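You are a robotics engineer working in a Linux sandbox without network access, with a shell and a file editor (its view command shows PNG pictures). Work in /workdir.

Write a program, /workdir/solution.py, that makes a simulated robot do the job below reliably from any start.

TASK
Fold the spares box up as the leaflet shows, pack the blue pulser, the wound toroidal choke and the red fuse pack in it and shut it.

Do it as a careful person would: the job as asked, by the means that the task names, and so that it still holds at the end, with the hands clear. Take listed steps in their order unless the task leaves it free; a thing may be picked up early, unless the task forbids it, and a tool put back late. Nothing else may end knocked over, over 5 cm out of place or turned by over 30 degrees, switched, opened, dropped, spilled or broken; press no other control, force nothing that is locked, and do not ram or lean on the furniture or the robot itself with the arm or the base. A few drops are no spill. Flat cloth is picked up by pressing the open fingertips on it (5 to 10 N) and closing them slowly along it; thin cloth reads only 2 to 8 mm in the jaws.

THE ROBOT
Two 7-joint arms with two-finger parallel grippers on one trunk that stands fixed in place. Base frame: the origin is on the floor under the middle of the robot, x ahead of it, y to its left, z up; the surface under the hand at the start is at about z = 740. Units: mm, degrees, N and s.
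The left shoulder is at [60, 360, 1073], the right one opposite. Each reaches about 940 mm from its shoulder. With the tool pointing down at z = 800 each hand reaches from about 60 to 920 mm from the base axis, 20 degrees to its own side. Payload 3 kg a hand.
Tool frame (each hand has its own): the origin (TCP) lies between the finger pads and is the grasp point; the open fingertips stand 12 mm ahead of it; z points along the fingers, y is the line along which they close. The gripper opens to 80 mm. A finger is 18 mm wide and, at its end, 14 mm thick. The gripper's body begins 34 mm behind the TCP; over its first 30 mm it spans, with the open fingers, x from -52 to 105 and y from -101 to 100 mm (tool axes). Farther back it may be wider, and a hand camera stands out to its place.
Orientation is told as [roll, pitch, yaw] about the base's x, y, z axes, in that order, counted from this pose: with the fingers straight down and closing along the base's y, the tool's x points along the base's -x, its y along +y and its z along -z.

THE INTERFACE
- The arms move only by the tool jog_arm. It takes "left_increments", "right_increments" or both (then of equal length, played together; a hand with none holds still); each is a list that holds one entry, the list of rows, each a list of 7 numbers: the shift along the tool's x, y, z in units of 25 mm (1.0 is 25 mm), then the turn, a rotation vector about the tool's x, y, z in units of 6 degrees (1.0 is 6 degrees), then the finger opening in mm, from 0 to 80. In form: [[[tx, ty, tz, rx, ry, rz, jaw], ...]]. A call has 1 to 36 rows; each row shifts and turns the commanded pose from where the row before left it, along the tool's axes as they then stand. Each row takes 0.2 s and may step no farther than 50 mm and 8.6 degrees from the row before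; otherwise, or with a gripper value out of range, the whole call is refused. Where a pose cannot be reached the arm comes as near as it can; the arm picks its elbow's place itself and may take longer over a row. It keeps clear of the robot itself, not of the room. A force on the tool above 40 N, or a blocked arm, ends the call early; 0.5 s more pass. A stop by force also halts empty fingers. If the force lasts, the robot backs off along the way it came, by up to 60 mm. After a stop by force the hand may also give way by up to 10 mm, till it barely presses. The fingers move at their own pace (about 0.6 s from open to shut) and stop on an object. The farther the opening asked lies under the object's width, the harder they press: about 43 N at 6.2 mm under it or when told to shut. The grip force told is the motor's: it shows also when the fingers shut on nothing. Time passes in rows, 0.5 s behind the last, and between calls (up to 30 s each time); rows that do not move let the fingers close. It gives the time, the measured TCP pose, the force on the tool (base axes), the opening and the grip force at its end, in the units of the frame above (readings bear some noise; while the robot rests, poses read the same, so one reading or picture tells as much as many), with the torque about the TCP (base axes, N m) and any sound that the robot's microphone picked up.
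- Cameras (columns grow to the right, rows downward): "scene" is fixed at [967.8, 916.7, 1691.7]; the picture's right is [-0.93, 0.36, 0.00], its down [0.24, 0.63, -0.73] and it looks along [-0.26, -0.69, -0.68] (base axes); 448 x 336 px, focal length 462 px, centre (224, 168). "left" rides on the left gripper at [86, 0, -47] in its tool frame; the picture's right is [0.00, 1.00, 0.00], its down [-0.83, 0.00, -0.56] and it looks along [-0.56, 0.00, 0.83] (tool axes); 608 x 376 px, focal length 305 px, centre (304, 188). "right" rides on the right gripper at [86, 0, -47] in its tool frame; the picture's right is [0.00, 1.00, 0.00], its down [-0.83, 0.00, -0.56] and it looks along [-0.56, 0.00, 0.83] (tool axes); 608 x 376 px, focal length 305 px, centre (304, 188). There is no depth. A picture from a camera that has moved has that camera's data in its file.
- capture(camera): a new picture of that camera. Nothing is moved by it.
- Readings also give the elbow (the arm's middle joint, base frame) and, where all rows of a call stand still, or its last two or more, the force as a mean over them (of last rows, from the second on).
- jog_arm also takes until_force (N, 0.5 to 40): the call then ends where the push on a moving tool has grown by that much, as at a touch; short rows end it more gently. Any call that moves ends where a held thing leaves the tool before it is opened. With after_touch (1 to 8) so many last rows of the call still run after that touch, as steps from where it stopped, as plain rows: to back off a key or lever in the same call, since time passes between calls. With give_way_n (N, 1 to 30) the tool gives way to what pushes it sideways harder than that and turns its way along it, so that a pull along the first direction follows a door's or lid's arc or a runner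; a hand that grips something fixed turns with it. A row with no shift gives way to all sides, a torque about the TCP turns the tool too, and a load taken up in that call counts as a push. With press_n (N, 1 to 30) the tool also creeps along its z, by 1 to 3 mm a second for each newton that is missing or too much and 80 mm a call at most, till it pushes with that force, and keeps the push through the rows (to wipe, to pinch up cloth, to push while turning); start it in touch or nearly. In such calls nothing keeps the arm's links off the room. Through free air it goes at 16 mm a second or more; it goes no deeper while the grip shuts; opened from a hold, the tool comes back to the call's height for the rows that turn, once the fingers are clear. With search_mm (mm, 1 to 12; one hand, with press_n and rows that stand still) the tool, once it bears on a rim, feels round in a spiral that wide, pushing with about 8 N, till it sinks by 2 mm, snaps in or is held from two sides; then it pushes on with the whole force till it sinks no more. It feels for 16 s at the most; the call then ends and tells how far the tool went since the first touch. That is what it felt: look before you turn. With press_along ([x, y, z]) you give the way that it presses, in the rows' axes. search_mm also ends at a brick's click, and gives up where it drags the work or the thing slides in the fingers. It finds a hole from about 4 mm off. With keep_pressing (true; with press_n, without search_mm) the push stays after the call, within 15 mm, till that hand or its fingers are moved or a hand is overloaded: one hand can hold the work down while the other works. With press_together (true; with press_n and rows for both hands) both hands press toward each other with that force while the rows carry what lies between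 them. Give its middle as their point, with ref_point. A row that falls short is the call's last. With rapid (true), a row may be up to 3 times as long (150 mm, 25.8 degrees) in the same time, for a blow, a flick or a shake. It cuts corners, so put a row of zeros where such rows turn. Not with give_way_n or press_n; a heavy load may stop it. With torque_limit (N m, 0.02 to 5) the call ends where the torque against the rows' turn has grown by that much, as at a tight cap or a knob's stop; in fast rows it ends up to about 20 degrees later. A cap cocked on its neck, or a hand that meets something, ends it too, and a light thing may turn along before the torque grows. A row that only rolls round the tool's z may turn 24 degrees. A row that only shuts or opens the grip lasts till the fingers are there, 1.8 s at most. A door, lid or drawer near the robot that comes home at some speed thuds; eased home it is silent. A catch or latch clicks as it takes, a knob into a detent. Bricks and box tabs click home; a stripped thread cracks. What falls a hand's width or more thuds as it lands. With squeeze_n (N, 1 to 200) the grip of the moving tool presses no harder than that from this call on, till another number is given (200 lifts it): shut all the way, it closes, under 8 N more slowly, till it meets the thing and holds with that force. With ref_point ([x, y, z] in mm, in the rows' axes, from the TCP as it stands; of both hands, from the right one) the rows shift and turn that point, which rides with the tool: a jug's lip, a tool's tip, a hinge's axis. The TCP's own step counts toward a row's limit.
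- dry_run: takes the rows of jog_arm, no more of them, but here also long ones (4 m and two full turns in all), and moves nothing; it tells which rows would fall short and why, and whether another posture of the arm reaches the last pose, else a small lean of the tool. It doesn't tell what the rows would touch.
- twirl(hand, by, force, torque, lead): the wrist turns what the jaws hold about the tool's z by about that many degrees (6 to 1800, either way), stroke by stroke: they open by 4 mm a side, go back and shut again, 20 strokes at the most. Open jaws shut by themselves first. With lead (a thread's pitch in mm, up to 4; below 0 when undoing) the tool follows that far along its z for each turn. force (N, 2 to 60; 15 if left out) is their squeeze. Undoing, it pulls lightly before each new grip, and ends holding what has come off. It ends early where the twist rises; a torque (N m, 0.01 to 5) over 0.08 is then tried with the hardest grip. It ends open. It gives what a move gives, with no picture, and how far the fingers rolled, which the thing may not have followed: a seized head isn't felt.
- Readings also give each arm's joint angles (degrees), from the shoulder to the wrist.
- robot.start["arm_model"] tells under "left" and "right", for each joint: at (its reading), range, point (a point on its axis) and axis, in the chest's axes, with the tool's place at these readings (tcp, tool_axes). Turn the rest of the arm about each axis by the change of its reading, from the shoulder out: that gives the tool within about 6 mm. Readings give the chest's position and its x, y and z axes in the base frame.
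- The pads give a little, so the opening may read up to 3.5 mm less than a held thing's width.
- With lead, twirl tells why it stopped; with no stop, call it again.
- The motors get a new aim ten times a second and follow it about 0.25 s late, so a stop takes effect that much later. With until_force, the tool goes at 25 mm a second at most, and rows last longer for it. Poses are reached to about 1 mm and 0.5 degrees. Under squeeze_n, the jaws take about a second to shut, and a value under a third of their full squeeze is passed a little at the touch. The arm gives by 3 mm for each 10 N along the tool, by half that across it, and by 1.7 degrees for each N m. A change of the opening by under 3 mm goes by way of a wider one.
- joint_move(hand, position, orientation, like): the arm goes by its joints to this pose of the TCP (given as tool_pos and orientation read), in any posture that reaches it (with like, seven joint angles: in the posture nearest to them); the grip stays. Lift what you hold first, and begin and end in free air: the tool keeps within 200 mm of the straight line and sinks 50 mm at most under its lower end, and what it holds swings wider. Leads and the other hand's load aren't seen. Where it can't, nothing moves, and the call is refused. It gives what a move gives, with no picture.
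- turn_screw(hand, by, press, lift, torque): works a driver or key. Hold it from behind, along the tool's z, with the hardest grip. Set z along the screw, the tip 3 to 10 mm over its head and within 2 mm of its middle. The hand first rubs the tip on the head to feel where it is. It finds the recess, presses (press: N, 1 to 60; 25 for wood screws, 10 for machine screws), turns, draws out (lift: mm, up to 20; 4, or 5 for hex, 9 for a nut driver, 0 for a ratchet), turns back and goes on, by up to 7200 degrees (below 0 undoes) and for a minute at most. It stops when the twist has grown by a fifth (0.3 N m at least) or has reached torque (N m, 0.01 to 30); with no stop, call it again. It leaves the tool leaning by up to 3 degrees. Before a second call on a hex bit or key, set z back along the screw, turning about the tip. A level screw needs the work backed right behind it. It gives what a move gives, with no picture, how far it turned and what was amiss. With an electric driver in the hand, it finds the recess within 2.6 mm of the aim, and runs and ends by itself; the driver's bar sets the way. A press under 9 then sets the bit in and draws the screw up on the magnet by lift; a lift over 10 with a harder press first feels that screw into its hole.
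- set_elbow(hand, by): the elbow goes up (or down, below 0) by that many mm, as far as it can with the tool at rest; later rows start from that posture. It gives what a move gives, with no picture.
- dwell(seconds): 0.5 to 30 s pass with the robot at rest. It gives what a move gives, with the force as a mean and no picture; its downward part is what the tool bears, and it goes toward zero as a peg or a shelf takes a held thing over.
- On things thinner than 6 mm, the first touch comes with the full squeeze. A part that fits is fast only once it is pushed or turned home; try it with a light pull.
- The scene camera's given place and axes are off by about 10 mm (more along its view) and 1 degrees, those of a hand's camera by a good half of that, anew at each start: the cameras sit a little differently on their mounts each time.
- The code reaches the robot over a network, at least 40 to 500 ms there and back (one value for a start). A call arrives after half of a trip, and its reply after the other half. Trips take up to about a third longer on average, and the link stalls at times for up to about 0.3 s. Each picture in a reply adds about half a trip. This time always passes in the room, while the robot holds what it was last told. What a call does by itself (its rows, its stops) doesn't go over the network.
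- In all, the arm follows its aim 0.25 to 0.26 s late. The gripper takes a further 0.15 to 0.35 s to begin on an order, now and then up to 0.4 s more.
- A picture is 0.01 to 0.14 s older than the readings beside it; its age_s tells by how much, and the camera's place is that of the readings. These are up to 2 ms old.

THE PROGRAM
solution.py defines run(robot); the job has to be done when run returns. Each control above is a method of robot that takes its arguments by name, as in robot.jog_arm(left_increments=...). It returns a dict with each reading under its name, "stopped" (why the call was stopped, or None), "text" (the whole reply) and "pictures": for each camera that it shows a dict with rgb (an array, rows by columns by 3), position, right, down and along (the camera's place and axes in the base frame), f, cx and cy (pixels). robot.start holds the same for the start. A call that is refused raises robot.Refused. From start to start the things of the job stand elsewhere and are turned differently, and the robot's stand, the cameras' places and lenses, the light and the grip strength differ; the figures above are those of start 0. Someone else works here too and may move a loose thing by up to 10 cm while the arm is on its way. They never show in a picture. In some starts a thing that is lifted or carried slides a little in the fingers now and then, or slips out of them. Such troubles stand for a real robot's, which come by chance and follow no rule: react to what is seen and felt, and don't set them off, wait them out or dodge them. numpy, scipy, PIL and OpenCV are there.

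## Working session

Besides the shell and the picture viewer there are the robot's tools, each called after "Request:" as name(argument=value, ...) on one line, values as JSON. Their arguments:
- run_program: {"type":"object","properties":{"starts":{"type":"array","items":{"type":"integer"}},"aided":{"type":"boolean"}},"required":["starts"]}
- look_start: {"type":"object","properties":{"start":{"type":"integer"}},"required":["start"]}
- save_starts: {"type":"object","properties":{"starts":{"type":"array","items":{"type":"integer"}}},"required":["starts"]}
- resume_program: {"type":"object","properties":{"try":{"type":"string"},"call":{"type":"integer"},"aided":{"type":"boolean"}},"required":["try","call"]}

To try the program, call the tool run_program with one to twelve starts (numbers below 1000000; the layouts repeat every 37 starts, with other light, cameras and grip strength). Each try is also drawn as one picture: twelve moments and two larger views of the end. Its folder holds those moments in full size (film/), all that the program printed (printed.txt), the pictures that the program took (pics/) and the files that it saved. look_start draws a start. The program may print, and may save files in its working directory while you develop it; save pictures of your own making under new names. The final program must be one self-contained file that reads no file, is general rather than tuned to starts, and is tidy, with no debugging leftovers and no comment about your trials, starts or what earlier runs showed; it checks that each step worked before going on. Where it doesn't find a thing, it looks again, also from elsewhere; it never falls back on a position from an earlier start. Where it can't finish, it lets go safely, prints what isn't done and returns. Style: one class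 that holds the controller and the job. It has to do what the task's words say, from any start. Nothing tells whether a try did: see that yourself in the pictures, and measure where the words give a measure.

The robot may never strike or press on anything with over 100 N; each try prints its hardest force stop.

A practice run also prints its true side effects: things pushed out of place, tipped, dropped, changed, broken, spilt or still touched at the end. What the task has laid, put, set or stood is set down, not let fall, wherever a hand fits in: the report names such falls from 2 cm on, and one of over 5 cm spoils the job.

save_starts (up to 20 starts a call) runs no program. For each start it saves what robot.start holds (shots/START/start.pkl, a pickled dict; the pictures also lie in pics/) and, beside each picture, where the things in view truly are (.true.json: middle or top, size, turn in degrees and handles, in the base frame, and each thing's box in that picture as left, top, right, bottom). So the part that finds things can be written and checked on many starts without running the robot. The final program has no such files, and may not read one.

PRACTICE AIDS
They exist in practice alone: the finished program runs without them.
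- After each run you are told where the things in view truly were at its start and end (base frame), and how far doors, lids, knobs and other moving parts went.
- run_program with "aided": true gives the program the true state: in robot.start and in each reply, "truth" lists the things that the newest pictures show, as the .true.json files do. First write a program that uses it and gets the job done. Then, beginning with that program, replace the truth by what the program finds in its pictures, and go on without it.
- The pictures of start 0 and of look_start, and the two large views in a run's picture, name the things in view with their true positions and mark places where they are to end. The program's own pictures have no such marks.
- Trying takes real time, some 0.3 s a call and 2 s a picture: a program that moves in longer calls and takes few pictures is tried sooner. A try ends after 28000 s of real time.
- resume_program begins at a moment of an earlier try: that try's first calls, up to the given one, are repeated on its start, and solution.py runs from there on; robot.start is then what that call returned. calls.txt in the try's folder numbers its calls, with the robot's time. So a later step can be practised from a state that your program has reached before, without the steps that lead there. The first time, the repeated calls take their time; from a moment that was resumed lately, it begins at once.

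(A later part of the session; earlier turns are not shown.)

Request:
run_program(starts=[296,297,298,300,301,303,305,306,307,308,309,310])

```text
start 296: the program ran to its end; ended at 712 s after 311 calls; force stops 5, the hardest at 40 N; side effects: none; picture: runs/116_start296/film.png
truly, at the start (base frame, mm): spares box middle [618.0, 92.0, 741.0], turned -38.0 degrees; blue pulser middle [853.0, 108.0, 750.0], turned -40.0 degrees; spares box inside top [619.0, 93.0, 743.0], turned -38.0 degrees; wound toroidal choke middle [607.0, -269.0, 750.0], turned 133.0 degrees; red fuse pack middle [693.0, -104.0, 750.0], turned -79.0 degrees; spares box left back ear middle [599.0, 238.0, 741.0], turned to 0.0 degrees (shut 90.0, open 0.0); spares box left lid wing middle [670.0, 311.0, 741.0], turned to 0.0 degrees (shut 90.0, open 0.0); spares box back wall middle [682.0, 173.0, 741.0], turned to -0.0 degrees (shut 90.0, open 0.0); spares box lid middle [743.0, 250.0, 741.0], turned to 0.0 degrees (shut 90.0, open 0.0); spares box left side middle [535.0, 158.0, 741.0], turned to 0.0 degrees (shut 90.0, open 0.0); spares box lid flap middle [801.0, 323.0, 741.0], turned to 0.0 degrees (shut 90.0, open 0.0); spares box right lid wing middle [819.0, 193.0, 741.0], turned to 0.0 degrees (shut 90.0, open 0.0); spares box right back ear middle [764.0, 107.0, 741.0], turned to 0.0 degrees (shut 90.0, open 0.0); small toroid middle [832.0, 401.0, 757.0], turned -135.0 degrees; spares box right side middle [701.0, 26.0, 741.0], turned to 0.0 degrees (shut 90.0, open 0.0); spares box left front ear middle [470.0, 75.0, 741.0], turned to -0.0 degrees (shut 90.0, open 0.0)
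truly, at the end (base frame, mm): spares box wall top middle [483.0, -110.0, 790.0], turned to 84.0 degrees (shut 90.0, open 0.0); spares box lid middle [532.0, -44.0, 788.0], turned to 92.1 degrees (shut 90.0, open 0.0); spares box lid flap middle [488.0, -104.0, 768.0], turned to 87.8 degrees (shut 90.0, open 0.0); spares box inner wall middle [486.0, -107.0, 767.0], turned to 95.1 degrees (shut 90.0, open 0.0); spares box front wall middle [481.0, -113.0, 766.0], turned to 89.4 degrees (shut 90.0, open 0.0); spares box back wall middle [576.0, 15.0, 766.0], turned to 88.8 degrees (shut 90.0, open 0.0); spares box right lid wing middle [590.0, -91.0, 770.0], turned to 98.6 degrees (shut 90.0, open 0.0); spares box right side middle [594.0, -97.0, 766.0], turned to 89.9 degrees (shut 90.0, open 0.0); spares box left lid wing middle [471.0, -2.0, 770.0], turned to 98.8 degrees (shut 90.0, open 0.0); spares box left side middle [463.0, 0.0, 766.0], turned to 89.3 degrees (shut 90.0, open 0.0); leaflet middle [919.0, -151.0, 873.0], turned -129.0 degrees
truly, parts that move: spares box left back ear turns from 90 (shut) to 0 (open) degrees: 0 at the start, -44.7 to 93.8 on the way, 89.5 at the end; spares box left lid wing turns from 90 (shut) to 0 (open) degrees: 0 at the start, -0.1 to 172 on the way, 98.8 at the end; spares box back wall turns from 90 (shut) to 0 (open) degrees: -0 at the start, -0.4 to 90.5 on the way, 88.8 at the end; spares box lid turns from 90 (shut) to 0 (open) degrees: 0 at the start, -0.4 to 92.1 on the way, 92.1 at the end; spares box left side turns from 90 (shut) to 0 (open) degrees: 0 at the start, 0 to 151 on the way, 89.3 at the end; spares box lid flap turns from 90 (shut) to 0 (open) degrees: 0 at the start, -0.1 to 122 on the way,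 87.8 at the end; spares box right lid wing turns from 90 (shut) to 0 (open) degrees: 0 at the start, 0 to 172 on the way, 98.6 at the end; spares box right back ear turns from 90 (shut) to 0 (open) degrees: 0 at the start, -39.7 to 95.5 on the way, 89.5 at the end

start 297: the program ran to its end; ended at 691 s after 300 calls; force stops 0; side effects: none; picture: runs/116_start297/film.png
truly, at the start (base frame, mm): spares box middle [553.0, 31.0, 741.0], turned -91.0 degrees; blue pulser middle [772.0, -183.0, 750.0], turned 91.0 degrees; spares box inside top [555.0, 31.0, 743.0], turned -91.0 degrees; wound toroidal choke middle [447.0, -240.0, 750.0], turned -167.0 degrees; red fuse pack middle [642.0, -201.0, 750.0], turned 151.0 degrees; leaflet middle [588.0, -381.0, 873.0], turned 179.0 degrees; spares box left side middle [555.0, 136.0, 741.0], turned to -0.0 degrees (shut 90.0, open 0.0); spares box left back ear middle [658.0, 134.0, 741.0], turned to 0.0 degrees (shut 90.0, open 0.0); spares box back wall middle [656.0, 28.0, 741.0], turned to -0.0 degrees (shut 90.0, open 0.0); spares box left front ear middle [450.0, 138.0, 741.0], turned to -0.0 degrees (shut 90.0, open 0.0); spares box left lid wing middle [759.0, 122.0, 741.0], turned to 0.0 degrees (shut 90.0, open 0.0); spares box front wall middle [450.0, 33.0, 741.0], turned to -0.0 degrees (shut 90.0, open 0.0); spares box wall top middle [422.0, 33.0, 741.0], turned to -0.0 degrees (shut 90.0, open 0.0); spares box lid middle [754.0, 26.0, 741.0], turned to 0.0 degrees (shut 90.0, open 0.0); spares box inner wall middle [395.0, 34.0, 741.0], turned to 0.0 degrees (shut 90.0, open 0.0); spares box right side middle [551.0, -75.0, 741.0], turned to 0.0 degrees (shut 90.0, open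 0.0)
truly, at the end (base frame, mm): spares box wall top middle [365.0, 20.0, 790.0], turned to 82.7 degrees (shut 90.0, open 0.0); spares box lid middle [448.0, 26.0, 793.0], turned to 90.2 degrees (shut 90.0, open 0.0); spares box lid flap middle [373.0, 21.0, 777.0], turned to 88.9 degrees (shut 90.0, open 0.0); spares box inner wall middle [369.0, 21.0, 767.0], turned to 96.4 degrees (shut 90.0, open 0.0); spares box front wall middle [362.0, 20.0, 766.0], turned to 89.4 degrees (shut 90.0, open 0.0); spares box right lid wing middle [449.0, -48.0, 775.0], turned to 98.7 degrees (shut 90.0, open 0.0); spares box back wall middle [521.0, 31.0, 766.0], turned to 87.2 degrees (shut 90.0, open 0.0); spares box right side middle [446.0, -56.0, 766.0], turned to 90.3 degrees (shut 90.0, open 0.0); spares box left lid wing middle [439.0, 100.0, 775.0], turned to 98.8 degrees (shut 90.0, open 0.0); spares box left side middle [435.0, 107.0, 766.0], turned to 89.1 degrees (shut 90.0, open 0.0); small toroid middle [938.0, 48.0, 757.0], turned 177.0 degrees; leaflet middle [588.0, -381.0, 873.0], turned 179.0 degrees
truly, parts that move: spares box left side turns from 90 (shut) to 0 (open) degrees: -0 at the start, -0 to 153.1 on the way, 89.1 at the end; spares box left back ear turns from 90 (shut) to 0 (open) degrees: 0 at the start, -52.4 to 95.4 on the way, 89.4 at the end; spares box back wall turns from 90 (shut) to 0 (open) degrees: -0 at the start, -0.8 to 90.5 on the way, 87.2 at the end; spares box left front ear turns from 90 (shut) to 0 (open) degrees: -0 at the start, -52.5 to 90.3 on the way, 89.6 at the end; spares box left lid wing turns from 90 (shut) to 0 (open) degrees: 0 at the start, 0 to 172 on the way, 98.8 at the end; spares box front wall turns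 from 90 (shut) to 0 (open) degrees: -0 at the start, -0.1 to 90.6 on the way, 89.4 at the end; spares box wall top turns from 90 (shut) to 0 (open) degrees: -0 at the start, -0 to 88.6 on the way, 82.7 at the end; spares box lid turns from 90 (shut) to 0 (open) degrees: 0 at the start, -0.3 to 90.3 on the way, 90.2 at the end
packing the blue pulser: a hand was stopped

start 298: the program ran to its end; ended at 804 s after 355 calls; force stops 5, the hardest at 40 N; side effects: none; picture: runs/116_start298/film.png
truly, at the start (base frame, mm): spares box middle [456.0, 159.0, 741.0], turned -43.0 degrees; blue pulser middle [899.0, 335.0, 750.0], turned 22.0 degrees; spares box inside top [457.0, 160.0, 743.0], turned -43.0 degrees; wound toroidal choke middle [560.0, -57.0, 750.0], turned -56.0 degrees; red fuse pack middle [604.0, 22.0, 750.0], turned -137.0 degrees; spares box right front ear middle [460.0, 10.0, 741.0], turned to -0.0 degrees (shut 90.0, open 0.0); spares box left back ear middle [450.0, 306.0, 741.0], turned to 0.0 degrees (shut 90.0, open 0.0); spares box left lid wing middle [527.0, 373.0, 741.0], turned to 0.0 degrees (shut 90.0, open 0.0); spares box right side middle [532.0, 86.0, 741.0], turned to 0.0 degrees (shut 90.0, open 0.0); spares box wall top middle [366.0, 64.0, 741.0], turned to -0.0 degrees (shut 90.0, open 0.0); spares box inner wall middle [347.0, 45.0, 741.0], turned to 0.0 degrees (shut 90.0, open 0.0); spares box front wall middle [385.0, 84.0, 741.0], turned to -0.0 degrees (shut 90.0, open 0.0); spares box lid middle [594.0, 305.0, 741.0], turned to 0.0 degrees (shut 90.0, open 0.0); spares box back wall middle [527.0, 234.0, 741.0], turned to -0.0 degrees (shut 90.0, open 0.0); spares box left side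 middle [379.0, 232.0, 741.0], turned to 0.0 degrees (shut 90.0, open 0.0); spares box lid flap middle [659.0, 373.0, 741.0], turned to 0.0 degrees (shut 90.0, open 0.0)
truly, at the end (base frame, mm): spares box wall top middle [354.0, 40.0, 790.0], turned to 84.1 degrees (shut 90.0, open 0.0); spares box lid middle [412.0, 101.0, 791.0], turned to 91.3 degrees (shut 90.0, open 0.0); spares box lid flap middle [360.0, 46.0, 773.0], turned to 88.1 degrees (shut 90.0, open 0.0); spares box inner wall middle [357.0, 43.0, 767.0], turned to 95.0 degrees (shut 90.0, open 0.0); spares box front wall middle [352.0, 38.0, 766.0], turned to 89.4 degrees (shut 90.0, open 0.0); spares box right lid wing middle [463.0, 47.0, 773.0], turned to 98.8 degrees (shut 90.0, open 0.0); spares box back wall middle [462.0, 153.0, 766.0], turned to 87.3 degrees (shut 90.0, open 0.0); spares box right side middle [466.0, 39.0, 766.0], turned to 90.1 degrees (shut 90.0, open 0.0); spares box left lid wing middle [356.0, 149.0, 773.0], turned to 98.7 degrees (shut 90.0, open 0.0); spares box left side middle [348.0, 152.0, 766.0], turned to 89.2 degrees (shut 90.0, open 0.0); leaflet middle [823.0, -22.0, 873.0], turned -131.0 degrees
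truly, parts that move: spares box right front ear turns from 90 (shut) to 0 (open) degrees: -0 at the start, -64.9 to 91.1 on the way, 89.6 at the end; spares box left back ear turns from 90 (shut) to 0 (open) degrees: 0 at the start, -45.4 to 93.8 on the way, 89.4 at the end; spares box left lid wing turns from 90 (shut) to 0 (open) degrees: 0 at the start, 0 to 171.9 on the way, 98.7 at the end; spares box right side turns from 90 (shut) to 0 (open) degrees: 0 at the start, 0 to 157.1 on the way, 90.1 at the end; spares box wall top turns from 90 (shut) to 0 (open) degrees: -0 at the start, -0 to 88.1 on the way, 84.1 at the end; spares box inner wall turns from 90 (shut) to 0 (open) degrees: 0 at the start, -0.1 to 135 on the way, 95 at the end; spares box front wall turns from 90 (shut) to 0 (open) degrees: -0 at the start, -0.2 to 90.7 on the way, 89.4 at the end; spares box lid turns from 90 (shut) to 0 (open) degrees: 0 at the start, -0.5 to 91.3 on the way, 91.3 at the end

start 300: the program ran to its end; ended at 686 s after 332 calls; force stops 5, the hardest at 47 N; side effects: none; picture: runs/116_start300/film.png
truly, at the start (base frame, mm): spares box middle [505.0, -14.0, 741.0], turned -90.0 degrees; blue pulser middle [556.0, -195.0, 750.0], turned -71.0 degrees; spares box inside top [507.0, -14.0, 743.0], turned -90.0 degrees; wound toroidal choke middle [652.0, -195.0, 750.0], turned 15.0 degrees; red fuse pack middle [365.0, -227.0, 750.0], turned -136.0 degrees; leaflet middle [515.0, -393.0, 873.0], turned 176.0 degrees; spares box left back ear middle [609.0, 91.0, 741.0], turned to 0.0 degrees (shut 90.0, open 0.0); spares box left lid wing middle [710.0, 80.0, 741.0], turned to 0.0 degrees (shut 90.0, open 0.0); spares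 box left side middle [506.0, 92.0, 741.0], turned to 0.0 degrees (shut 90.0, open 0.0); spares box back wall middle [609.0, -15.0, 741.0], turned to -0.0 degrees (shut 90.0, open 0.0); spares box lid middle [707.0, -15.0, 741.0], turned to 0.0 degrees (shut 90.0, open 0.0); spares box left front ear middle [401.0, 92.0, 741.0], turned to -0.0 degrees (shut 90.0, open 0.0); spares box lid flap middle [800.0, -16.0, 741.0], turned to 0.0 degrees (shut 90.0, open 0.0); spares box right back ear middle [607.0, -120.0, 741.0], turned to 0.0 degrees (shut 90.0, open 0.0); spares box right front ear middle [400.0, -119.0, 741.0], turned to -0.0 degrees (shut 90.0, open 0.0); spares box front wall middle [402.0, -13.0, 741.0], turned to -0.0 degrees (shut 90.0, open 0.0)
truly, at the end (base frame, mm): spares box middle [415.0, -13.0, 741.0], turned -87.0 degrees; spares box wall top middle [339.0, -17.0, 790.0], turned to 82.9 degrees (shut 90.0, open 0.0); spares box lid middle [421.0, -13.0, 789.0], turned to 92.9 degrees (shut 90.0, open 0.0); spares box lid flap middle [347.0, -17.0, 768.0], turned to 86.9 degrees (shut 90.0, open 0.0); spares box inner wall middle [342.0, -17.0, 767.0], turned to 96.2 degrees (shut 90.0, open 0.0); spares box front wall middle [335.0, -18.0, 766.0], turned to 89.4 degrees (shut 90.0, open 0.0); spares box back wall middle [494.0, -9.0, 766.0], turned to 87.9 degrees (shut 90.0, open 0.0); spares box right lid wing middle [423.0, -87.0, 770.0], turned to 98.4 degrees (shut 90.0, open 0.0); spares box right side middle [419.0, -95.0, 766.0], turned to 89.5 degrees (shut 90.0, open 0.0); spares box left lid wing middle [414.0, 61.0, 770.0], turned to 98.9 degrees (shut 90.0, open 0.0); spares box left side middle [410.0, 69.0, 766.0], turned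 to 89.3 degrees (shut 90.0, open 0.0); leaflet middle [515.0, -393.0, 873.0], turned 176.0 degrees
truly, parts that move: spares box left back ear turns from 90 (shut) to 0 (open) degrees: 0 at the start, -48.8 to 119.6 on the way, 89.4 at the end; spares box left lid wing turns from 90 (shut) to 0 (open) degrees: 0 at the start, 0 to 172 on the way, 98.9 at the end; spares box left side turns from 90 (shut) to 0 (open) degrees: 0 at the start, 0 to 152.2 on the way, 89.3 at the end; spares box back wall turns from 90 (shut) to 0 (open) degrees: -0 at the start, -1.3 to 90.5 on the way, 87.9 at the end; spares box lid turns from 90 (shut) to 0 (open) degrees: 0 at the start, -0.4 to 92.9 on the way, 92.9 at the end; spares box left front ear turns from 90 (shut) to 0 (open) degrees: -0 at the start, -48.8 to 90.4 on the way, 89.6 at the end; spares box lid flap turns from 90 (shut) to 0 (open) degrees: 0 at the start, 0 to 118.7 on the way, 86.9 at the end; spares box right back ear turns from 90 (shut) to 0 (open) degrees: 0 at the start, -54 to 115.7 on the way, 89.4 at the end
locking the inner wall: a hand was stopped

start 301: the program ran to its end; ended at 603 s after 282 calls; force stops 2, the hardest at 40 N; side effects: none; picture: runs/116_start301/film.png
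truly, at the start (base frame, mm): spares box middle [511.0, 4.0, 741.0], turned -66.0 degrees; blue pulser middle [845.0, -111.0, 750.0], turned 109.0 degrees; spares box inside top [512.0, 5.0, 743.0], turned -66.0 degrees; wound toroidal choke middle [710.0, -126.0, 750.0], turned 60.0 degrees; red fuse pack middle [448.0, -247.0, 750.0], turned 123.0 degrees; leaflet middle [627.0, -397.0, 873.0], turned -179.0 degrees; spares box left back ear middle [563.0, 142.0, 741.0], turned to 0.0 degrees (shut 90.0, open 0.0); spares box left lid wing middle [660.0, 173.0, 741.0], turned to 0.0 degrees (shut 90.0, open 0.0); spares box back wall middle [606.0, 45.0, 741.0], turned to -0.0 degrees (shut 90.0, open 0.0); spares box lid middle [695.0, 84.0, 741.0], turned to -0.0 degrees (shut 90.0, open 0.0); spares box left side middle [469.0, 101.0, 741.0], turned to 0.0 degrees (shut 90.0, open 0.0); spares box lid flap middle [781.0, 122.0, 741.0], turned to 0.0 degrees (shut 90.0, open 0.0); spares box right lid wing middle [736.0, -2.0, 741.0], turned to 0.0 degrees (shut 90.0, open 0.0); spares box right back ear middle [647.0, -52.0, 741.0], turned to 0.0 degrees (shut 90.0, open 0.0); spares box left front ear middle [373.0, 59.0, 741.0], turned to -0.0 degrees (shut 90.0, open 0.0); spares box right side middle [553.0, -93.0, 741.0], turned to -0.0 degrees (shut 90.0, open 0.0)
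truly, at the end (base frame, mm): spares box wall top middle [422.0, -47.0, 790.0], turned to 83.4 degrees (shut 90.0, open 0.0); spares box lid middle [495.0, -11.0, 788.0], turned to 92.0 degrees (shut 90.0, open 0.0); spares box lid flap middle [428.0, -44.0, 767.0], turned to 88.1 degrees (shut 90.0, open 0.0); spares box inner wall middle [425.0, -45.0, 767.0], turned to 95.7 degrees (shut 90.0, open 0.0); spares box front wall middle [419.0, -49.0, 766.0], turned to 89.4 degrees (shut 90.0, open 0.0); spares box back wall middle [561.0, 21.0, 766.0], turned to 89.2 degrees (shut 90.0, open 0.0); spares box right lid wing middle [525.0, -79.0, 770.0], turned to 98.5 degrees (shut 90.0, open 0.0); spares box right side middle [526.0, -87.0, 766.0], turned to 89.9 degrees (shut 90.0, open 0.0); spares box left lid wing middle [460.0, 54.0, 770.0], turned to 98.4 degrees (shut 90.0, open 0.0); spares box left side middle [454.0, 60.0, 766.0], turned to 89.3 degrees (shut 90.0, open 0.0); small toroid middle [922.0, 45.0, 757.0], turned 180.0 degrees; leaflet middle [627.0, -397.0, 873.0], turned -179.0 degrees
truly, parts that move: spares box left back ear turns from 90 (shut) to 0 (open) degrees: 0 at the start, -50.5 to 90.8 on the way, 89.5 at the end; spares box left lid wing turns from 90 (shut) to 0 (open) degrees: 0 at the start, -0.1 to 172 on the way, 98.4 at the end; spares box back wall turns from 90 (shut) to 0 (open) degrees: -0 at the start, -0.7 to 90.5 on the way, 89.2 at the end; spares box lid turns from 90 (shut) to 0 (open) degrees: -0 at the start, -0.2 to 92 on the way, 92 at the end; spares box left side turns from 90 (shut) to 0 (open) degrees: 0 at the start, 0 to 152.6 on the way, 89.3 at the end; spares box lid flap turns from 90 (shut) to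 0 (open) degrees: 0 at the start, 0 to 121.8 on the way, 88.1 at the end; spares box right lid wing turns from 90 (shut) to 0 (open) degrees: 0 at the start, 0 to 172 on the way, 98.5 at the end; spares box right back ear turns from 90 (shut) to 0 (open) degrees: 0 at the start, -48 to 90.5 on the way, 89.5 at the end
packing the red fuse pack: the grasp missed

start 303: the program ran to its end; ended at 717 s after 333 calls; force stops 8, the hardest at 53 N; side effects: none; picture: runs/116_start303/film.png
truly, at the start (base frame, mm): spares box middle [473.0, 16.0, 741.0], turned -102.0 degrees; blue pulser middle [887.0, -150.0, 750.0], turned 63.0 degrees; spares box inside top [475.0, 16.0, 743.0], turned -102.0 degrees; wound toroidal choke middle [600.0, -210.0, 750.0], turned -51.0 degrees; red fuse pack middle [378.0, -232.0, 750.0], turned 106.0 degrees; spares box left back ear middle [595.0, 99.0, 741.0], turned to 0.0 degrees (shut 90.0, open 0.0); leaflet middle [669.0, -363.0, 873.0], turned -178.0 degrees; spares box left lid wing middle [692.0, 68.0, 741.0], turned to 0.0 degrees (shut 90.0, open 0.0); spares box left side middle [494.0, 119.0, 741.0], turned to 0.0 degrees (shut 90.0, open 0.0); spares box back wall middle [574.0, -5.0, 741.0], turned to -0.0 degrees (shut 90.0, open 0.0); spares box right side middle [452.0, -88.0, 741.0], turned to 0.0 degrees (shut 90.0, open 0.0); spares box lid middle [670.0, -25.0, 741.0], turned to 0.0 degrees (shut 90.0, open 0.0); spares box right back ear middle [552.0, -108.0, 741.0], turned to 0.0 degrees (shut 90.0, open 0.0); spares box right front ear middle [349.0, -66.0, 741.0], turned to -0.0 degrees (shut 90.0, open 0.0); spares box left front ear middle [391.0, 140.0, 741.0],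 turned to -0.0 degrees (shut 90.0, open 0.0); spares box lid flap middle [762.0, -43.0, 741.0], turned to 0.0 degrees (shut 90.0, open 0.0)
truly, at the end (base frame, mm): spares box middle [437.0, 66.0, 741.0], turned -108.0 degrees; blue pulser middle [408.0, 97.0, 753.0], turned -95.0 degrees; spares box inside top [439.0, 65.0, 743.0], turned -108.0 degrees; wound toroidal choke middle [460.0, 79.0, 753.0], turned 158.0 degrees; red fuse pack middle [431.0, 32.0, 753.0], turned 159.0 degrees; spares box lid flap middle [517.0, 40.0, 913.0], turned to 54.4 degrees (shut 90.0, open 0.0); spares box wall top middle [365.0, 90.0, 791.0], turned to 73.8 degrees (shut 90.0, open 0.0); spares box right lid wing middle [504.0, -34.0, 831.0], turned to 98.6 degrees (shut 90.0, open 0.0); spares box inner wall middle [369.0, 89.0, 768.0], turned to 105.0 degrees (shut 90.0, open 0.0); spares box left front ear middle [382.0, 140.0, 766.0], turned to 89.9 degrees (shut 90.0, open 0.0); spares box front wall middle [362.0, 91.0, 766.0], turned to 89.7 degrees (shut 90.0, open 0.0); spares box lid middle [544.0, 30.0, 831.0], turned to 79.1 degrees (shut 90.0, open 0.0); spares box right front ear middle [349.0, 39.0, 766.0], turned to 89.9 degrees (shut 90.0, open 0.0); spares box left lid wing middle [550.0, 107.0, 831.0], turned to 98.5 degrees (shut 90.0, open 0.0); spares box right side middle [411.0, -12.0, 766.0], turned to 88.3 degrees (shut 90.0, open 0.0); spares box right back ear middle [485.0, -9.0, 766.0], turned to 103.7 degrees (shut 90.0, open 0.0)
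truly, parts that move: spares box left back ear turns from 90 (shut) to 0 (open) degrees: 0 at the start, -63.7 to 103.4 on the way, 103.1 at the end; spares box left lid wing turns from 90 (shut) to 0 (open) degrees: 0 at the start, 0 to 172 on the way, 98.5 at the end; spares box left side turns from 90 (shut) to 0 (open) degrees: 0 at the start, 0 to 156.4 on the way, 88.3 at the end; spares box back wall turns from 90 (shut) to 0 (open) degrees: -0 at the start, -1.2 to 42.6 on the way, 33.6 at the end; spares box right side turns from 90 (shut) to 0 (open) degrees: 0 at the start, 0 to 155.7 on the way, 88.3 at the end; spares box lid turns from 90 (shut) to 0 (open) degrees: 0 at the start, -0.7 to 128.9 on the way, 79.1 at the end; spares box right back ear turns from 90 (shut) to 0 (open) degrees: 0 at the start, -61.2 to 172 on the way, 103.7 at the end; spares box right front ear turns from 90 (shut) to 0 (open) degrees: -0 at the start, -61.2 to 92.2 on the way, 89.9 at the end
shutting the lid: a hand was stopped
shutting the lid: a hand was stopped
Stopped, since shutting the lid did not work. Not done: shutting the box.

start 305: the program ran to its end; ended at 695 s after 313 calls; force stops 3, the hardest at 44 N; side effects: none; picture: runs/116_start305/film.png
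truly, at the start (base frame, mm): spares box middle [583.0, 85.0, 741.0], turned -36.0 degrees; blue pulser middle [919.0, 198.0, 750.0], turned -107.0 degrees; spares box inside top [584.0, 87.0, 743.0], turned -36.0 degrees; wound toroidal choke middle [712.0, -49.0, 750.0], turned -165.0 degrees; red fuse pack middle [579.0, -192.0, 750.0], turned 102.0 degrees; spares box inner wall middle [491.0, -43.0, 741.0], turned to 0.0 degrees (shut 90.0, open 0.0); spares box left back ear middle [557.0, 230.0, 741.0], turned to 0.0 degrees (shut 90.0, open 0.0); spares box right front ear middle [608.0, -62.0, 741.0], turned to -0.0 degrees (shut 90.0, open 0.0); spares box wall top middle [507.0, -21.0, 741.0], turned to -0.0 degrees (shut 90.0, open 0.0); spares box left lid wing middle [625.0, 307.0, 741.0], turned to 0.0 degrees (shut 90.0, open 0.0); spares box back wall middle [643.0, 169.0, 741.0], turned to -0.0 degrees (shut 90.0, open 0.0); spares box left side middle [497.0, 147.0, 741.0], turned to 0.0 degrees (shut 90.0, open 0.0); spares box front wall middle [523.0, 1.0, 741.0], turned to -0.0 degrees (shut 90.0, open 0.0); spares box lid middle [700.0, 249.0, 741.0], turned to 0.0 degrees (shut 90.0, open 0.0); spares box lid flap middle [755.0, 325.0, 741.0], turned to 0.0 degrees (shut 90.0, open 0.0); spares box left front ear middle [436.0, 61.0, 741.0], turned to -0.0 degrees (shut 90.0, open 0.0)
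truly, at the end (base frame, mm): spares box wall top middle [470.0, -95.0, 790.0], turned to 84.8 degrees (shut 90.0, open 0.0); spares box lid middle [517.0, -26.0, 786.0], turned to 94.7 degrees (shut 90.0, open 0.0); spares box inner wall middle [472.0, -92.0, 766.0], turned to 94.3 degrees (shut 90.0, open 0.0); spares box front wall middle [468.0, -97.0, 766.0], turned to 89.4 degrees (shut 90.0, open 0.0); spares box lid flap middle [474.0, -88.0, 764.0], turned to 85.1 degrees (shut 90.0, open 0.0); spares box back wall middle [558.0, 34.0, 766.0], turned to 87.7 degrees (shut 90.0, open 0.0); spares box right lid wing middle [577.0, -71.0, 768.0], turned to 98.5 degrees (shut 90.0, open 0.0); spares box right side middle [580.0, -78.0, 766.0], turned to 90.1 degrees (shut 90.0, open 0.0); spares box left lid wing middle [454.0, 14.0, 768.0], turned to 98.2 degrees (shut 90.0, open 0.0); spares box left side middle [446.0, 14.0, 766.0], turned to 89.6 degrees (shut 90.0, open 0.0); leaflet middle [838.0, -160.0, 873.0], turned -136.0 degrees
truly, parts that move: spares box inner wall turns from 90 (shut) to 0 (open) degrees: 0 at the start, 0 to 138.2 on the way, 94.3 at the end; spares box left back ear turns from 90 (shut) to 0 (open) degrees: 0 at the start, -49.6 to 91.4 on the way, 89.4 at the end; spares box right front ear turns from 90 (shut) to 0 (open) degrees: -0 at the start, -57.7 to 94.2 on the way, 89.6 at the end; spares box wall top turns from 90 (shut) to 0 (open) degrees: -0 at the start, -0 to 88.9 on the way, 84.8 at the end; spares box left lid wing turns from 90 (shut) to 0 (open) degrees: 0 at the start, -0.1 to 172 on the way, 98.2 at the end; spares box back wall turns from 90 (shut) to 0 (open) degrees: -0 at the start, -0.4 to 90.5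 on the way, 87.7 at the end; spares box left side turns from 90 (shut) to 0 (open) degrees: 0 at the start, 0 to 152.4 on the way, 89.6 at the end; spares box front wall turns from 90 (shut) to 0 (open) degrees: -0 at the start, -0.2 to 90.7 on the way, 89.4 at the end
shutting the lid: a hand was stopped

start 306: the program ran to its end; ended at 694 s after 331 calls; force stops 0; side effects: none; picture: runs/116_start306/film.png
truly, at the start (base frame, mm): spares box middle [465.0, 26.0, 741.0], turned -86.0 degrees; blue pulser middle [803.0, -145.0, 750.0], turned -136.0 degrees; spares box inside top [467.0, 26.0, 743.0], turned -86.0 degrees; wound toroidal choke middle [828.0, -264.0, 750.0], turned 25.0 degrees; red fuse pack middle [582.0, -162.0, 750.0], turned 170.0 degrees; leaflet middle [517.0, -382.0, 873.0], turned 180.0 degrees; spares box left side middle [459.0, 131.0, 741.0], turned to 0.0 degrees (shut 90.0, open 0.0); spares box back wall middle [569.0, 32.0, 741.0], turned to -0.0 degrees (shut 90.0, open 0.0); spares box left back ear middle [561.0, 138.0, 741.0], turned to 0.0 degrees (shut 90.0, open 0.0); spares box front wall middle [362.0, 19.0, 741.0], turned to -0.0 degrees (shut 90.0, open 0.0); spares box left front ear middle [354.0, 124.0, 741.0], turned to -0.0 degrees (shut 90.0, open 0.0); spares box wall top middle [335.0, 17.0, 741.0], turned to -0.0 degrees (shut 90.0, open 0.0); spares box right side middle [472.0, -80.0, 741.0], turned to 0.0 degrees (shut 90.0, open 0.0); spares box right back ear middle [575.0, -73.0, 741.0], turned to 0.0 degrees (shut 90.0, open 0.0); spares box inner wall middle [308.0, 16.0, 741.0], turned to 0.0 degrees (shut 90.0, open 0.0); spares box lid middle [666.0, 39.0, 741.0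], turned to 0.0 degrees (shut 90.0, open 0.0)
truly, at the end (base frame, mm): spares box wall top middle [312.0, 11.0, 790.0], turned to 85.1 degrees (shut 90.0, open 0.0); spares box lid middle [395.0, 19.0, 788.0], turned to 93.9 degrees (shut 90.0, open 0.0); spares box inner wall middle [316.0, 11.0, 766.0], turned to 94.0 degrees (shut 90.0, open 0.0); spares box lid flap middle [320.0, 12.0, 766.0], turned to 85.8 degrees (shut 90.0, open 0.0); spares box front wall middle [309.0, 10.0, 766.0], turned to 89.4 degrees (shut 90.0, open 0.0); spares box back wall middle [467.0, 26.0, 766.0], turned to 87.5 degrees (shut 90.0, open 0.0); spares box right lid wing middle [399.0, -55.0, 769.0], turned to 98.3 degrees (shut 90.0, open 0.0); spares box right side middle [396.0, -63.0, 766.0], turned to 90.0 degrees (shut 90.0, open 0.0); spares box left lid wing middle [385.0, 93.0, 769.0], turned to 98.3 degrees (shut 90.0, open 0.0); spares box left side middle [380.0, 100.0, 766.0], turned to 89.5 degrees (shut 90.0, open 0.0); leaflet middle [517.0, -382.0, 873.0], turned 180.0 degrees
truly, parts that move: spares box left side turns from 90 (shut) to 0 (open) degrees: 0 at the start, 0 to 151.3 on the way, 89.5 at the end; spares box back wall turns from 90 (shut) to 0 (open) degrees: -0 at the start, -0.5 to 90.5 on the way, 87.5 at the end; spares box left back ear turns from 90 (shut) to 0 (open) degrees: 0 at the start, -45.7 to 91.2 on the way, 89.4 at the end; spares box front wall turns from 90 (shut) to 0 (open) degrees: -0 at the start, -0.1 to 90.6 on the way, 89.4 at the end; spares box left front ear turns from 90 (shut) to 0 (open) degrees: -0 at the start, -45.7 to 90.2 on the way, 89.6 at the end; spares box wall top turns from 90 (shut) to 0 (open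) degrees: -0 at the start, -0 to 89.3 on the way, 85.1 at the end; spares box right side turns from 90 (shut) to 0 (open) degrees: 0 at the start, 0 to 155.5 on the way, 90 at the end; spares box right back ear turns from 90 (shut) to 0 (open) degrees: 0 at the start, -60.8 to 93.9 on the way, 89.4 at the end
Stopped, since shutting the lid did not work. Not done: shutting the box.

start 307: the program ran to its end; ended at 709 s after 324 calls; force stops 3, the hardest at 40 N; side effects: none; picture: runs/116_start307/film.png
truly, at the start (base frame, mm): spares box middle [593.0, 61.0, 741.0], turned -19.0 degrees; blue pulser middle [875.0, 196.0, 750.0], turned 27.0 degrees; spares box inside top [593.0, 63.0, 743.0], turned -19.0 degrees; wound toroidal choke middle [619.0, -190.0, 750.0], turned 50.0 degrees; red fuse pack middle [805.0, 23.0, 750.0], turned -92.0 degrees; spares box left lid wing middle [569.0, 286.0, 741.0], turned to 0.0 degrees (shut 90.0, open 0.0); spares box left back ear middle [526.0, 193.0, 741.0], turned to 0.0 degrees (shut 90.0, open 0.0); spares box left side middle [493.0, 96.0, 741.0], turned to 0.0 degrees (shut 90.0, open 0.0); spares box lid middle [658.0, 252.0, 741.0], turned to -0.0 degrees (shut 90.0, open 0.0); spares box back wall middle [626.0, 159.0, 741.0], turned to -0.0 degrees (shut 90.0, open 0.0); spares box right front ear middle [659.0, -72.0, 741.0], turned to -0.0 degrees (shut 90.0, open 0.0); spares box inner wall middle [542.0, -88.0, 741.0], turned to 0.0 degrees (shut 90.0, open 0.0); spares box wall top middle [551.0, -62.0, 741.0], turned to -0.0 degrees (shut 90.0, open 0.0); spares box lid flap middle [688.0, 340.0, 741.0], turned to 0.0 degrees (shut 90.0, open 0.0); spares box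 front wall middle [559.0, -36.0, 741.0], turned to -0.0 degrees (shut 90.0, open 0.0); leaflet middle [923.0, -127.0, 873.0], turned -132.0 degrees
truly, at the end (base frame, mm): spares box wall top middle [525.0, -149.0, 790.0], turned to 84.2 degrees (shut 90.0, open 0.0); spares box lid flap middle [528.0, -141.0, 769.0], turned to 86.7 degrees (shut 90.0, open 0.0); spares box inner wall middle [526.0, -145.0, 767.0], turned to 94.9 degrees (shut 90.0, open 0.0); spares box front wall middle [524.0, -152.0, 766.0], turned to 89.4 degrees (shut 90.0, open 0.0); spares box lid middle [556.0, -72.0, 789.0], turned to 92.9 degrees (shut 90.0, open 0.0); spares box back wall middle [584.0, -4.0, 766.0], turned to 87.4 degrees (shut 90.0, open 0.0); spares box right lid wing middle [624.0, -102.0, 771.0], turned to 97.6 degrees (shut 90.0, open 0.0); spares box right side middle [629.0, -109.0, 766.0], turned to 89.5 degrees (shut 90.0, open 0.0); spares box left lid wing middle [486.0, -47.0, 771.0], turned to 98.3 degrees (shut 90.0, open 0.0); spares box left side middle [478.0, -48.0, 766.0], turned to 89.3 degrees (shut 90.0, open 0.0); leaflet middle [923.0, -127.0, 873.0], turned -132.0 degrees
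truly, parts that move: spares box left lid wing turns from 90 (shut) to 0 (open) degrees: 0 at the start, 0 to 172 on the way, 98.3 at the end; spares box left back ear turns from 90 (shut) to 0 (open) degrees: 0 at the start, -33 to 92.8 on the way, 89.5 at the end; spares box left side turns from 90 (shut) to 0 (open) degrees: 0 at the start, 0 to 148.2 on the way, 89.3 at the end; spares box lid turns from 90 (shut) to 0 (open) degrees: -0 at the start, -0.8 to 92.9 on the way, 92.9 at the end; spares box back wall turns from 90 (shut) to 0 (open) degrees: -0 at the start, -0.7 to 90.5 on the way, 87.4 at the end; spares box right front ear turns from 90 (shut) to 0 (open) degrees: -0 at the start, -49.5 to 90.8 on the way, 89.6 at the end; spares box inner wall turns from 90 (shut) to 0 (open) degrees: 0 at the start, 0 to 136.6 on the way, 94.9 at the end; spares box wall top turns from 90 (shut) to 0 (open) degrees: -0 at the start, -0 to 88.2 on the way, 84.2 at the end

start 308: the program ran to its end; ended at 632 s after 289 calls; force stops 0; side effects: none; picture: runs/116_start308/film.png
truly, at the start (base frame, mm): spares box middle [555.0, 99.0, 741.0], turned -55.0 degrees; blue pulser middle [818.0, 70.0, 750.0], turned 123.0 degrees; spares box inside top [556.0, 100.0, 743.0], turned -55.0 degrees; wound toroidal choke middle [602.0, -198.0, 750.0], turned -139.0 degrees; red fuse pack middle [644.0, -85.0, 750.0], turned 158.0 degrees; spares box left side middle [494.0, 185.0, 741.0], turned to -0.0 degrees (shut 90.0, open 0.0); spares box left back ear middle [579.0, 244.0, 741.0], turned to 0.0 degrees (shut 90.0, open 0.0); spares box back wall middle [640.0, 157.0, 741.0], turned to -0.0 degrees (shut 90.0, open 0.0);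 leaflet middle [851.0, -177.0, 873.0], turned -129.0 degrees; spares box left front ear middle [408.0, 125.0, 741.0], turned to -0.0 degrees (shut 90.0, open 0.0); spares box left lid wing middle [668.0, 293.0, 741.0], turned to 0.0 degrees (shut 90.0, open 0.0); spares box front wall middle [470.0, 40.0, 741.0], turned to -0.0 degrees (shut 90.0, open 0.0); spares box lid middle [720.0, 213.0, 741.0], turned to 0.0 degrees (shut 90.0, open 0.0); spares box wall top middle [447.0, 24.0, 741.0], turned to -0.0 degrees (shut 90.0, open 0.0); spares box right side middle [615.0, 12.0, 741.0], turned to 0.0 degrees (shut 90.0, open 0.0); spares box right back ear middle [699.0, 70.0, 741.0], turned to 0.0 degrees (shut 90.0, open 0.0)
truly, at the end (base frame, mm): spares box middle [491.0, 41.0, 741.0], turned -54.0 degrees; spares box wall top middle [429.0, -3.0, 790.0], turned to 85.1 degrees (shut 90.0, open 0.0); spares box lid middle [497.0, 45.0, 790.0], turned to 92.0 degrees (shut 90.0, open 0.0); spares box lid flap middle [436.0, 2.0, 772.0], turned to 87.5 degrees (shut 90.0, open 0.0); spares box inner wall middle [432.0, -1.0, 766.0], turned to 94.1 degrees (shut 90.0, open 0.0); spares box front wall middle [427.0, -5.0, 766.0], turned to 89.4 degrees (shut 90.0, open 0.0); spares box back wall middle [556.0, 88.0, 766.0], turned to 87.3 degrees (shut 90.0, open 0.0); spares box right lid wing middle [537.0, -17.0, 772.0], turned to 98.7 degrees (shut 90.0, open 0.0); spares box right side middle [538.0, -25.0, 766.0], turned to 90.1 degrees (shut 90.0, open 0.0); spares box left lid wing middle [451.0, 104.0, 772.0], turned to 98.6 degrees (shut 90.0, open 0.0); spares box left side middle [444.0, 108.0, 766.0], turned to 89.3 degrees (shut 90.0, open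 0.0); small toroid middle [832.0, 401.0, 757.0], turned -135.0 degrees; leaflet middle [851.0, -177.0, 873.0], turned -129.0 degrees
truly, parts that move: spares box left side turns from 90 (shut) to 0 (open) degrees: -0 at the start, -0 to 151.1 on the way, 89.3 at the end; spares box left back ear turns from 90 (shut) to 0 (open) degrees: 0 at the start, -45.1 to 92.3 on the way, 89.4 at the end; spares box back wall turns from 90 (shut) to 0 (open) degrees: -0 at the start, -0.7 to 90.5 on the way, 87.3 at the end; spares box left front ear turns from 90 (shut) to 0 (open) degrees: -0 at the start, -45.2 to 90.2 on the way, 89.6 at the end; spares box left lid wing turns from 90 (shut) to 0 (open) degrees: 0 at the start, -0.1 to 172 on the way, 98.6 at the end; spares box front wall turns from 90 (shut) to 0 (open) degrees: -0 at the start, -0.2 to 90.7 on the way, 89.4 at the end; spares box lid turns from 90 (shut) to 0 (open) degrees: 0 at the start, -0.3 to 92 on the way, 92 at the end; spares box wall top turns from 90 (shut) to 0 (open) degrees: -0 at the start, -0 to 89 on the way, 85.1 at the end

start 309: the program ran to its end; ended at 641 s after 287 calls; force stops 2, the hardest at 40 N; side effects: none; picture: runs/116_start309/film.png
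truly, at the start (base frame, mm): spares box middle [489.0, 21.0, 741.0], turned -77.0 degrees; blue pulser middle [872.0, -201.0, 750.0], turned -12.0 degrees; spares box inside top [491.0, 21.0, 743.0], turned -77.0 degrees; wound toroidal choke middle [572.0, -197.0, 750.0], turned -163.0 degrees; red fuse pack middle [324.0, -141.0, 750.0], turned 79.0 degrees; leaflet middle [586.0, -344.0, 873.0], turned -180.0 degrees; spares box left lid wing middle [668.0, 159.0, 741.0], turned to 0.0 degrees (shut 90.0, open 0.0); spares box left back ear middle [566.0, 146.0, 741.0], turned to 0.0 degrees (shut 90.0, open 0.0); spares box lid middle [685.0, 65.0, 741.0], turned to -0.0 degrees (shut 90.0, open 0.0); spares box back wall middle [590.0, 44.0, 741.0], turned to -0.0 degrees (shut 90.0, open 0.0); spares box lid flap middle [777.0, 85.0, 741.0], turned to 0.0 degrees (shut 90.0, open 0.0); spares box left side middle [466.0, 124.0, 741.0], turned to 0.0 degrees (shut 90.0, open 0.0); spares box right lid wing middle [709.0, -28.0, 741.0], turned to 0.0 degrees (shut 90.0, open 0.0); spares box right back ear middle [612.0, -60.0, 741.0], turned to 0.0 degrees (shut 90.0, open 0.0); spares box right side middle [512.0, -82.0, 741.0], turned to 0.0 degrees (shut 90.0, open 0.0); spares box left front ear middle [364.0, 101.0, 741.0], turned to -0.0 degrees (shut 90.0, open 0.0)
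truly, at the end (base frame, mm): spares box wall top middle [381.0, -18.0, 790.0], turned to 82.3 degrees (shut 90.0, open 0.0); spares box lid middle [461.0, 3.0, 788.0], turned to 93.1 degrees (shut 90.0, open 0.0); spares box lid flap middle [389.0, -16.0, 767.0], turned to 86.7 degrees (shut 90.0, open 0.0); spares box inner wall middle [384.0, -17.0, 767.0], turned to 96.8 degrees (shut 90.0, open 0.0); spares box front wall middle [377.0, -19.0, 766.0], turned to 89.4 degrees (shut 90.0, open 0.0); spares box back wall middle [532.0, 22.0, 766.0], turned to 87.9 degrees (shut 90.0, open 0.0); spares box right lid wing middle [477.0, -69.0, 770.0], turned to 98.8 degrees (shut 90.0, open 0.0); spares box right side middle [475.0, -77.0, 766.0], turned to 89.5 degrees (shut 90.0, open 0.0); spares box left lid wing middle [439.0, 74.0, 770.0], turned to 98.7 degrees (shut 90.0, open 0.0); spares box left side middle [433.0, 81.0, 766.0], turned to 89.4 degrees (shut 90.0, open 0.0); leaflet middle [586.0, -344.0, 873.0], turned -180.0 degrees
truly, parts that move: spares box left lid wing turns from 90 (shut) to 0 (open) degrees: 0 at the start, -0.1 to 172 on the way, 98.7 at the end; spares box left back ear turns from 90 (shut) to 0 (open) degrees: 0 at the start, -43 to 94 on the way, 89.4 at the end; spares box lid turns from 90 (shut) to 0 (open) degrees: -0 at the start, -0.2 to 93.1 on the way, 93.1 at the end; spares box back wall turns from 90 (shut) to 0 (open) degrees: -0 at the start, -1 to 90.5 on the way, 87.9 at the end; spares box lid flap turns from 90 (shut) to 0 (open) degrees: 0 at the start, 0 to 121.6 on the way, 86.7 at the end; spares box left side turns from 90 (shut) to 0 (open) degrees: 0 at the start, 0 to 150.6 on the way, 89.4 at the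 end; spares box right lid wing turns from 90 (shut) to 0 (open) degrees: 0 at the start, 0 to 172 on the way, 98.8 at the end; spares box right back ear turns from 90 (shut) to 0 (open) degrees: 0 at the start, -59.1 to 90.5 on the way, 89.4 at the end

start 310: the program ran to its end; ended at 611 s after 278 calls; force stops 1, the hardest at 40 N; side effects: none; picture: runs/116_start310/film.png
truly, at the start (base frame, mm): spares box middle [489.0, -16.0, 741.0], turned -71.0 degrees; blue pulser middle [856.0, -173.0, 750.0], turned 107.0 degrees; spares box inside top [491.0, -16.0, 743.0], turned -71.0 degrees; wound toroidal choke middle [654.0, -154.0, 750.0], turned -127.0 degrees; red fuse pack middle [476.0, -209.0, 750.0], turned 5.0 degrees; leaflet middle [644.0, -399.0, 873.0], turned 172.0 degrees; spares box left back ear middle [552.0, 117.0, 741.0], turned to 0.0 degrees (shut 90.0, open 0.0); spares box right front ear middle [424.0, -150.0, 741.0], turned to -0.0 degrees (shut 90.0, open 0.0); spares box left lid wing middle [652.0, 140.0, 741.0], turned to 0.0 degrees (shut 90.0, open 0.0); spares box back wall middle [587.0, 17.0, 741.0], turned to -0.0 degrees (shut 90.0, open 0.0); spares box lid middle [680.0, 49.0, 741.0], turned to 0.0 degrees (shut 90.0, open 0.0); spares box right side middle [524.0, -116.0, 741.0], turned to 0.0 degrees (shut 90.0, open 0.0); spares box left side middle [455.0, 84.0, 741.0], turned to 0.0 degrees (shut 90.0, open 0.0); spares box lid flap middle [768.0, 79.0, 741.0], turned to 0.0 degrees (shut 90.0, open 0.0); spares box right back ear middle [621.0, -83.0, 741.0], turned to 0.0 degrees (shut 90.0, open 0.0); spares box right lid wing middle [714.0, -40.0, 741.0], turned to 0.0 degrees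 (shut 90.0, open 0.0)
truly, at the end (base frame, mm): spares box wall top middle [416.0, -57.0, 790.0], turned to 84.1 degrees (shut 90.0, open 0.0); spares box lid middle [493.0, -27.0, 788.0], turned to 92.3 degrees (shut 90.0, open 0.0); spares box lid flap middle [423.0, -54.0, 768.0], turned to 87.6 degrees (shut 90.0, open 0.0); spares box inner wall middle [419.0, -55.0, 767.0], turned to 95.0 degrees (shut 90.0, open 0.0); spares box front wall middle [413.0, -58.0, 766.0], turned to 89.4 degrees (shut 90.0, open 0.0); spares box back wall middle [561.0, -1.0, 766.0], turned to 88.6 degrees (shut 90.0, open 0.0); spares box right lid wing middle [517.0, -97.0, 770.0], turned to 98.5 degrees (shut 90.0, open 0.0); spares box right side middle [516.0, -105.0, 766.0], turned to 90.0 degrees (shut 90.0, open 0.0); spares box left lid wing middle [463.0, 41.0, 770.0], turned to 98.5 degrees (shut 90.0, open 0.0); spares box left side middle [457.0, 47.0, 766.0], turned to 89.3 degrees (shut 90.0, open 0.0); leaflet middle [644.0, -399.0, 873.0], turned 172.0 degrees
truly, parts that move: spares box left back ear turns from 90 (shut) to 0 (open) degrees: 0 at the start, -48.3 to 92.5 on the way, 89.5 at the end; spares box right front ear turns from 90 (shut) to 0 (open) degrees: -0 at the start, -61.3 to 90.1 on the way, 89.6 at the end; spares box left lid wing turns from 90 (shut) to 0 (open) degrees: 0 at the start, -0.1 to 172 on the way, 98.5 at the end; spares box back wall turns from 90 (shut) to 0 (open) degrees: -0 at the start, -1 to 90.5 on the way, 88.6 at the end; spares box lid turns from 90 (shut) to 0 (open) degrees: 0 at the start, -0.5 to 92.3 on the way, 92.3 at the end; spares box right side turns from 90 (shut) to 0 (open) degrees: 0 at the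 start, 0 to 155.7 on the way, 90 at the end; spares box left side turns from 90 (shut) to 0 (open) degrees: 0 at the start, 0 to 152 on the way, 89.3 at the end; spares box lid flap turns from 90 (shut) to 0 (open) degrees: 0 at the start, 0 to 123 on the way, 87.6 at the end
```

```bash
cd /workdir; tail -n 8 runs/116*/printed.txt | grep -v '^$'
```

```text
==> runs/116_start296/printed.txt <==
==> runs/116_start297/printed.txt <==
packing the blue pulser: a hand was stopped
==> runs/116_start298/printed.txt <==
==> runs/116_start300/printed.txt <==
locking the inner wall: a hand was stopped
==> runs/116_start301/printed.txt <==
packing the red fuse pack: the grasp missed
==> runs/116_start303/printed.txt <==
shutting the lid: a hand was stopped
shutting the lid: a hand was stopped
Stopped, since shutting the lid did not work. Not done: shutting the box.
==> runs/116_start305/printed.txt <==
shutting the lid: a hand was stopped
==> runs/116_start306/printed.txt <==
Stopped, since shutting the lid did not work. Not done: shutting the box.
==> runs/116_start307/printed.txt <==
==> runs/116_start308/printed.txt <==
==> runs/116_start309/printed.txt <==
==> runs/116_start310/printed.txt <==
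```

View /workdir/runs/116_start303/film.png

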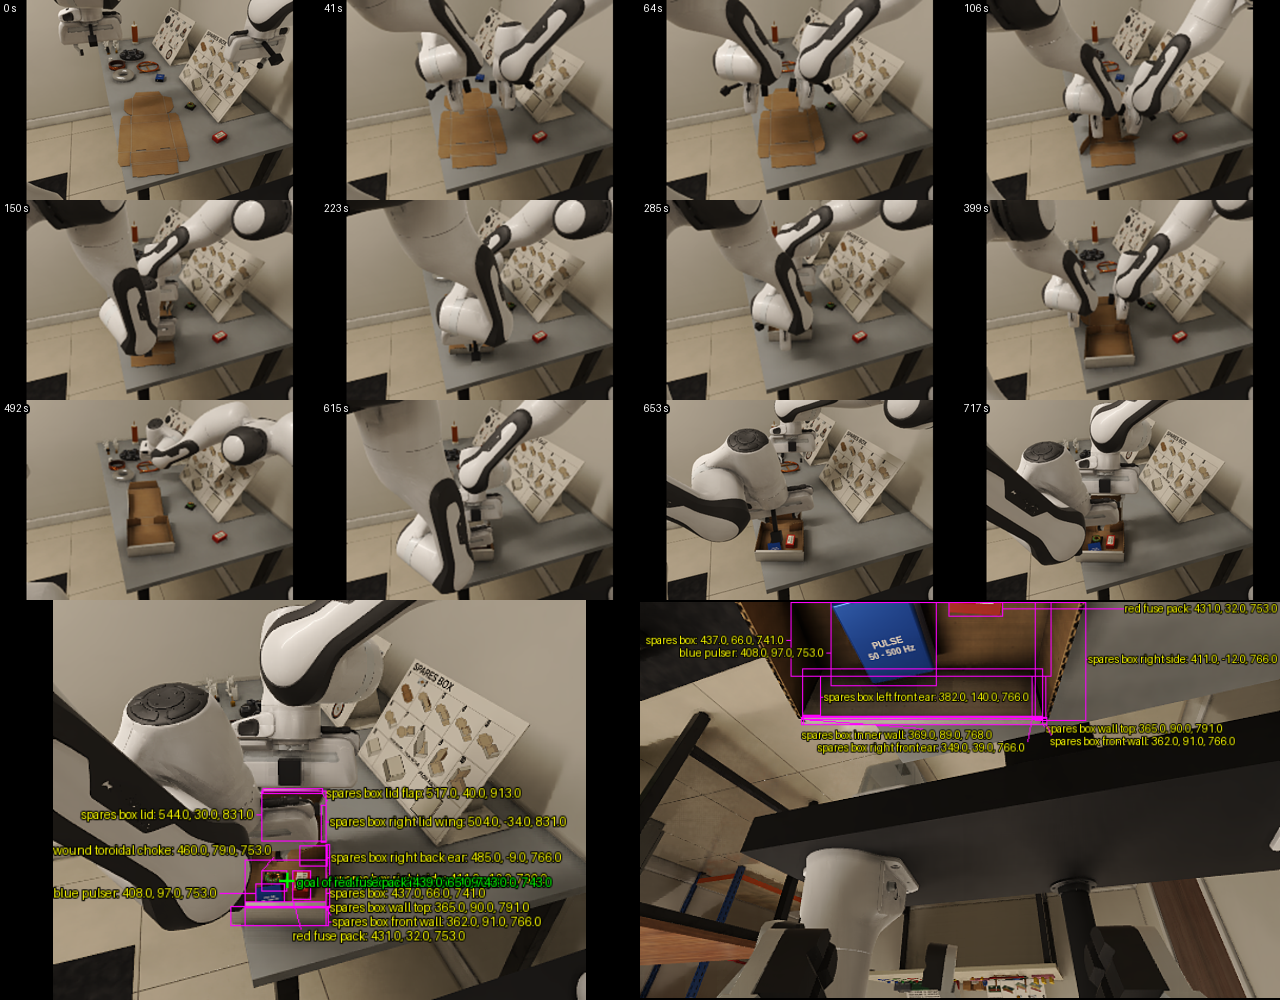

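```bash
cd /workdir; ls runs/116_start303/pics/*.png | sed 's#.*/##; s/.png//' | tr '\n' ' '; echo; grep capture runs/116_start303/calls.txt | awk '{printf "%s@%d ", $1,$2}'; echo; cat dev/show.py; ls runs/116_start306/pics/*.png | sed 's#.*/##; s/.png//' | tail -22 | tr '\n' ' '
```

```text
000_left 000_right 000_scene 005_left 006_right 009_left 010_right 016_left 017_right 032_left 033_right 049_left 050_right 060_left 061_right 071_left 072_right 081_left 082_right 093_left 094_right 106_left 107_right 119_left 120_right 128_left 129_right 156_left 157_right 162_left 163_right 177_left 178_right 193_left 194_right 208_left 209_right 215_left 216_right 225_left 226_right 227_scene 236_right 256_right 258_left 259_right 260_scene 270_right 283_right 285_left 286_right 287_scene 294_right 309_right 311_left 312_right 313_scene 335_left 336_right 337_scene 346_left 347_right 348_scene 349_scene 352_left 353_right 371_left 372_right 373_scene 
3@13 4@13 6@18 7@19 11@34 12@35 23@59 24@60 36@90 37@90 44@111 45@111 53@134 54@134 61@153 62@153 71@175 72@175 82@198 83@199 93@225 94@225 101@247 102@247 126@299 127@299 131@313 132@313 144@342 145@343 158@380 159@380 172@413 173@414 178@431 179@431 187@467 188@467 189@467 198@484 217@510 219@511 220@512 221@512 231@525 243@545 245@547 246@547 247@547 254@556 268@578 270@580 271@580 272@581 293@627 294@627 295@628 304@649 305@649 306@649 307@653 310@658 311@658 328@708 329@708 330@708 
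"""show.py run n n ...: pictures at these moments"""
import sys; A=sys.argv[1:]
exec(open('/workdir/dev/vis.py').read())
M=moments(A[0]); ims=[]
for n in A[1:]:
    r,P=min(M,key=lambda m:abs(m[0]['n']-int(n))); s=blank(); s.__dict__.update(r['state']); print(r['n'],list(P))
    ims+=[draw(s,prepared(c,p)) for c,p in P.items()]
sheet(ims,3,.85)
252_left 253_right 254_scene 260_right 276_right 278_left 279_right 280_scene 287_right 300_right 303_left 304_right 305_scene 325_left 326_right 327_scene 347_left 348_right 349_scene 369_left 370_right 371_scene 
```

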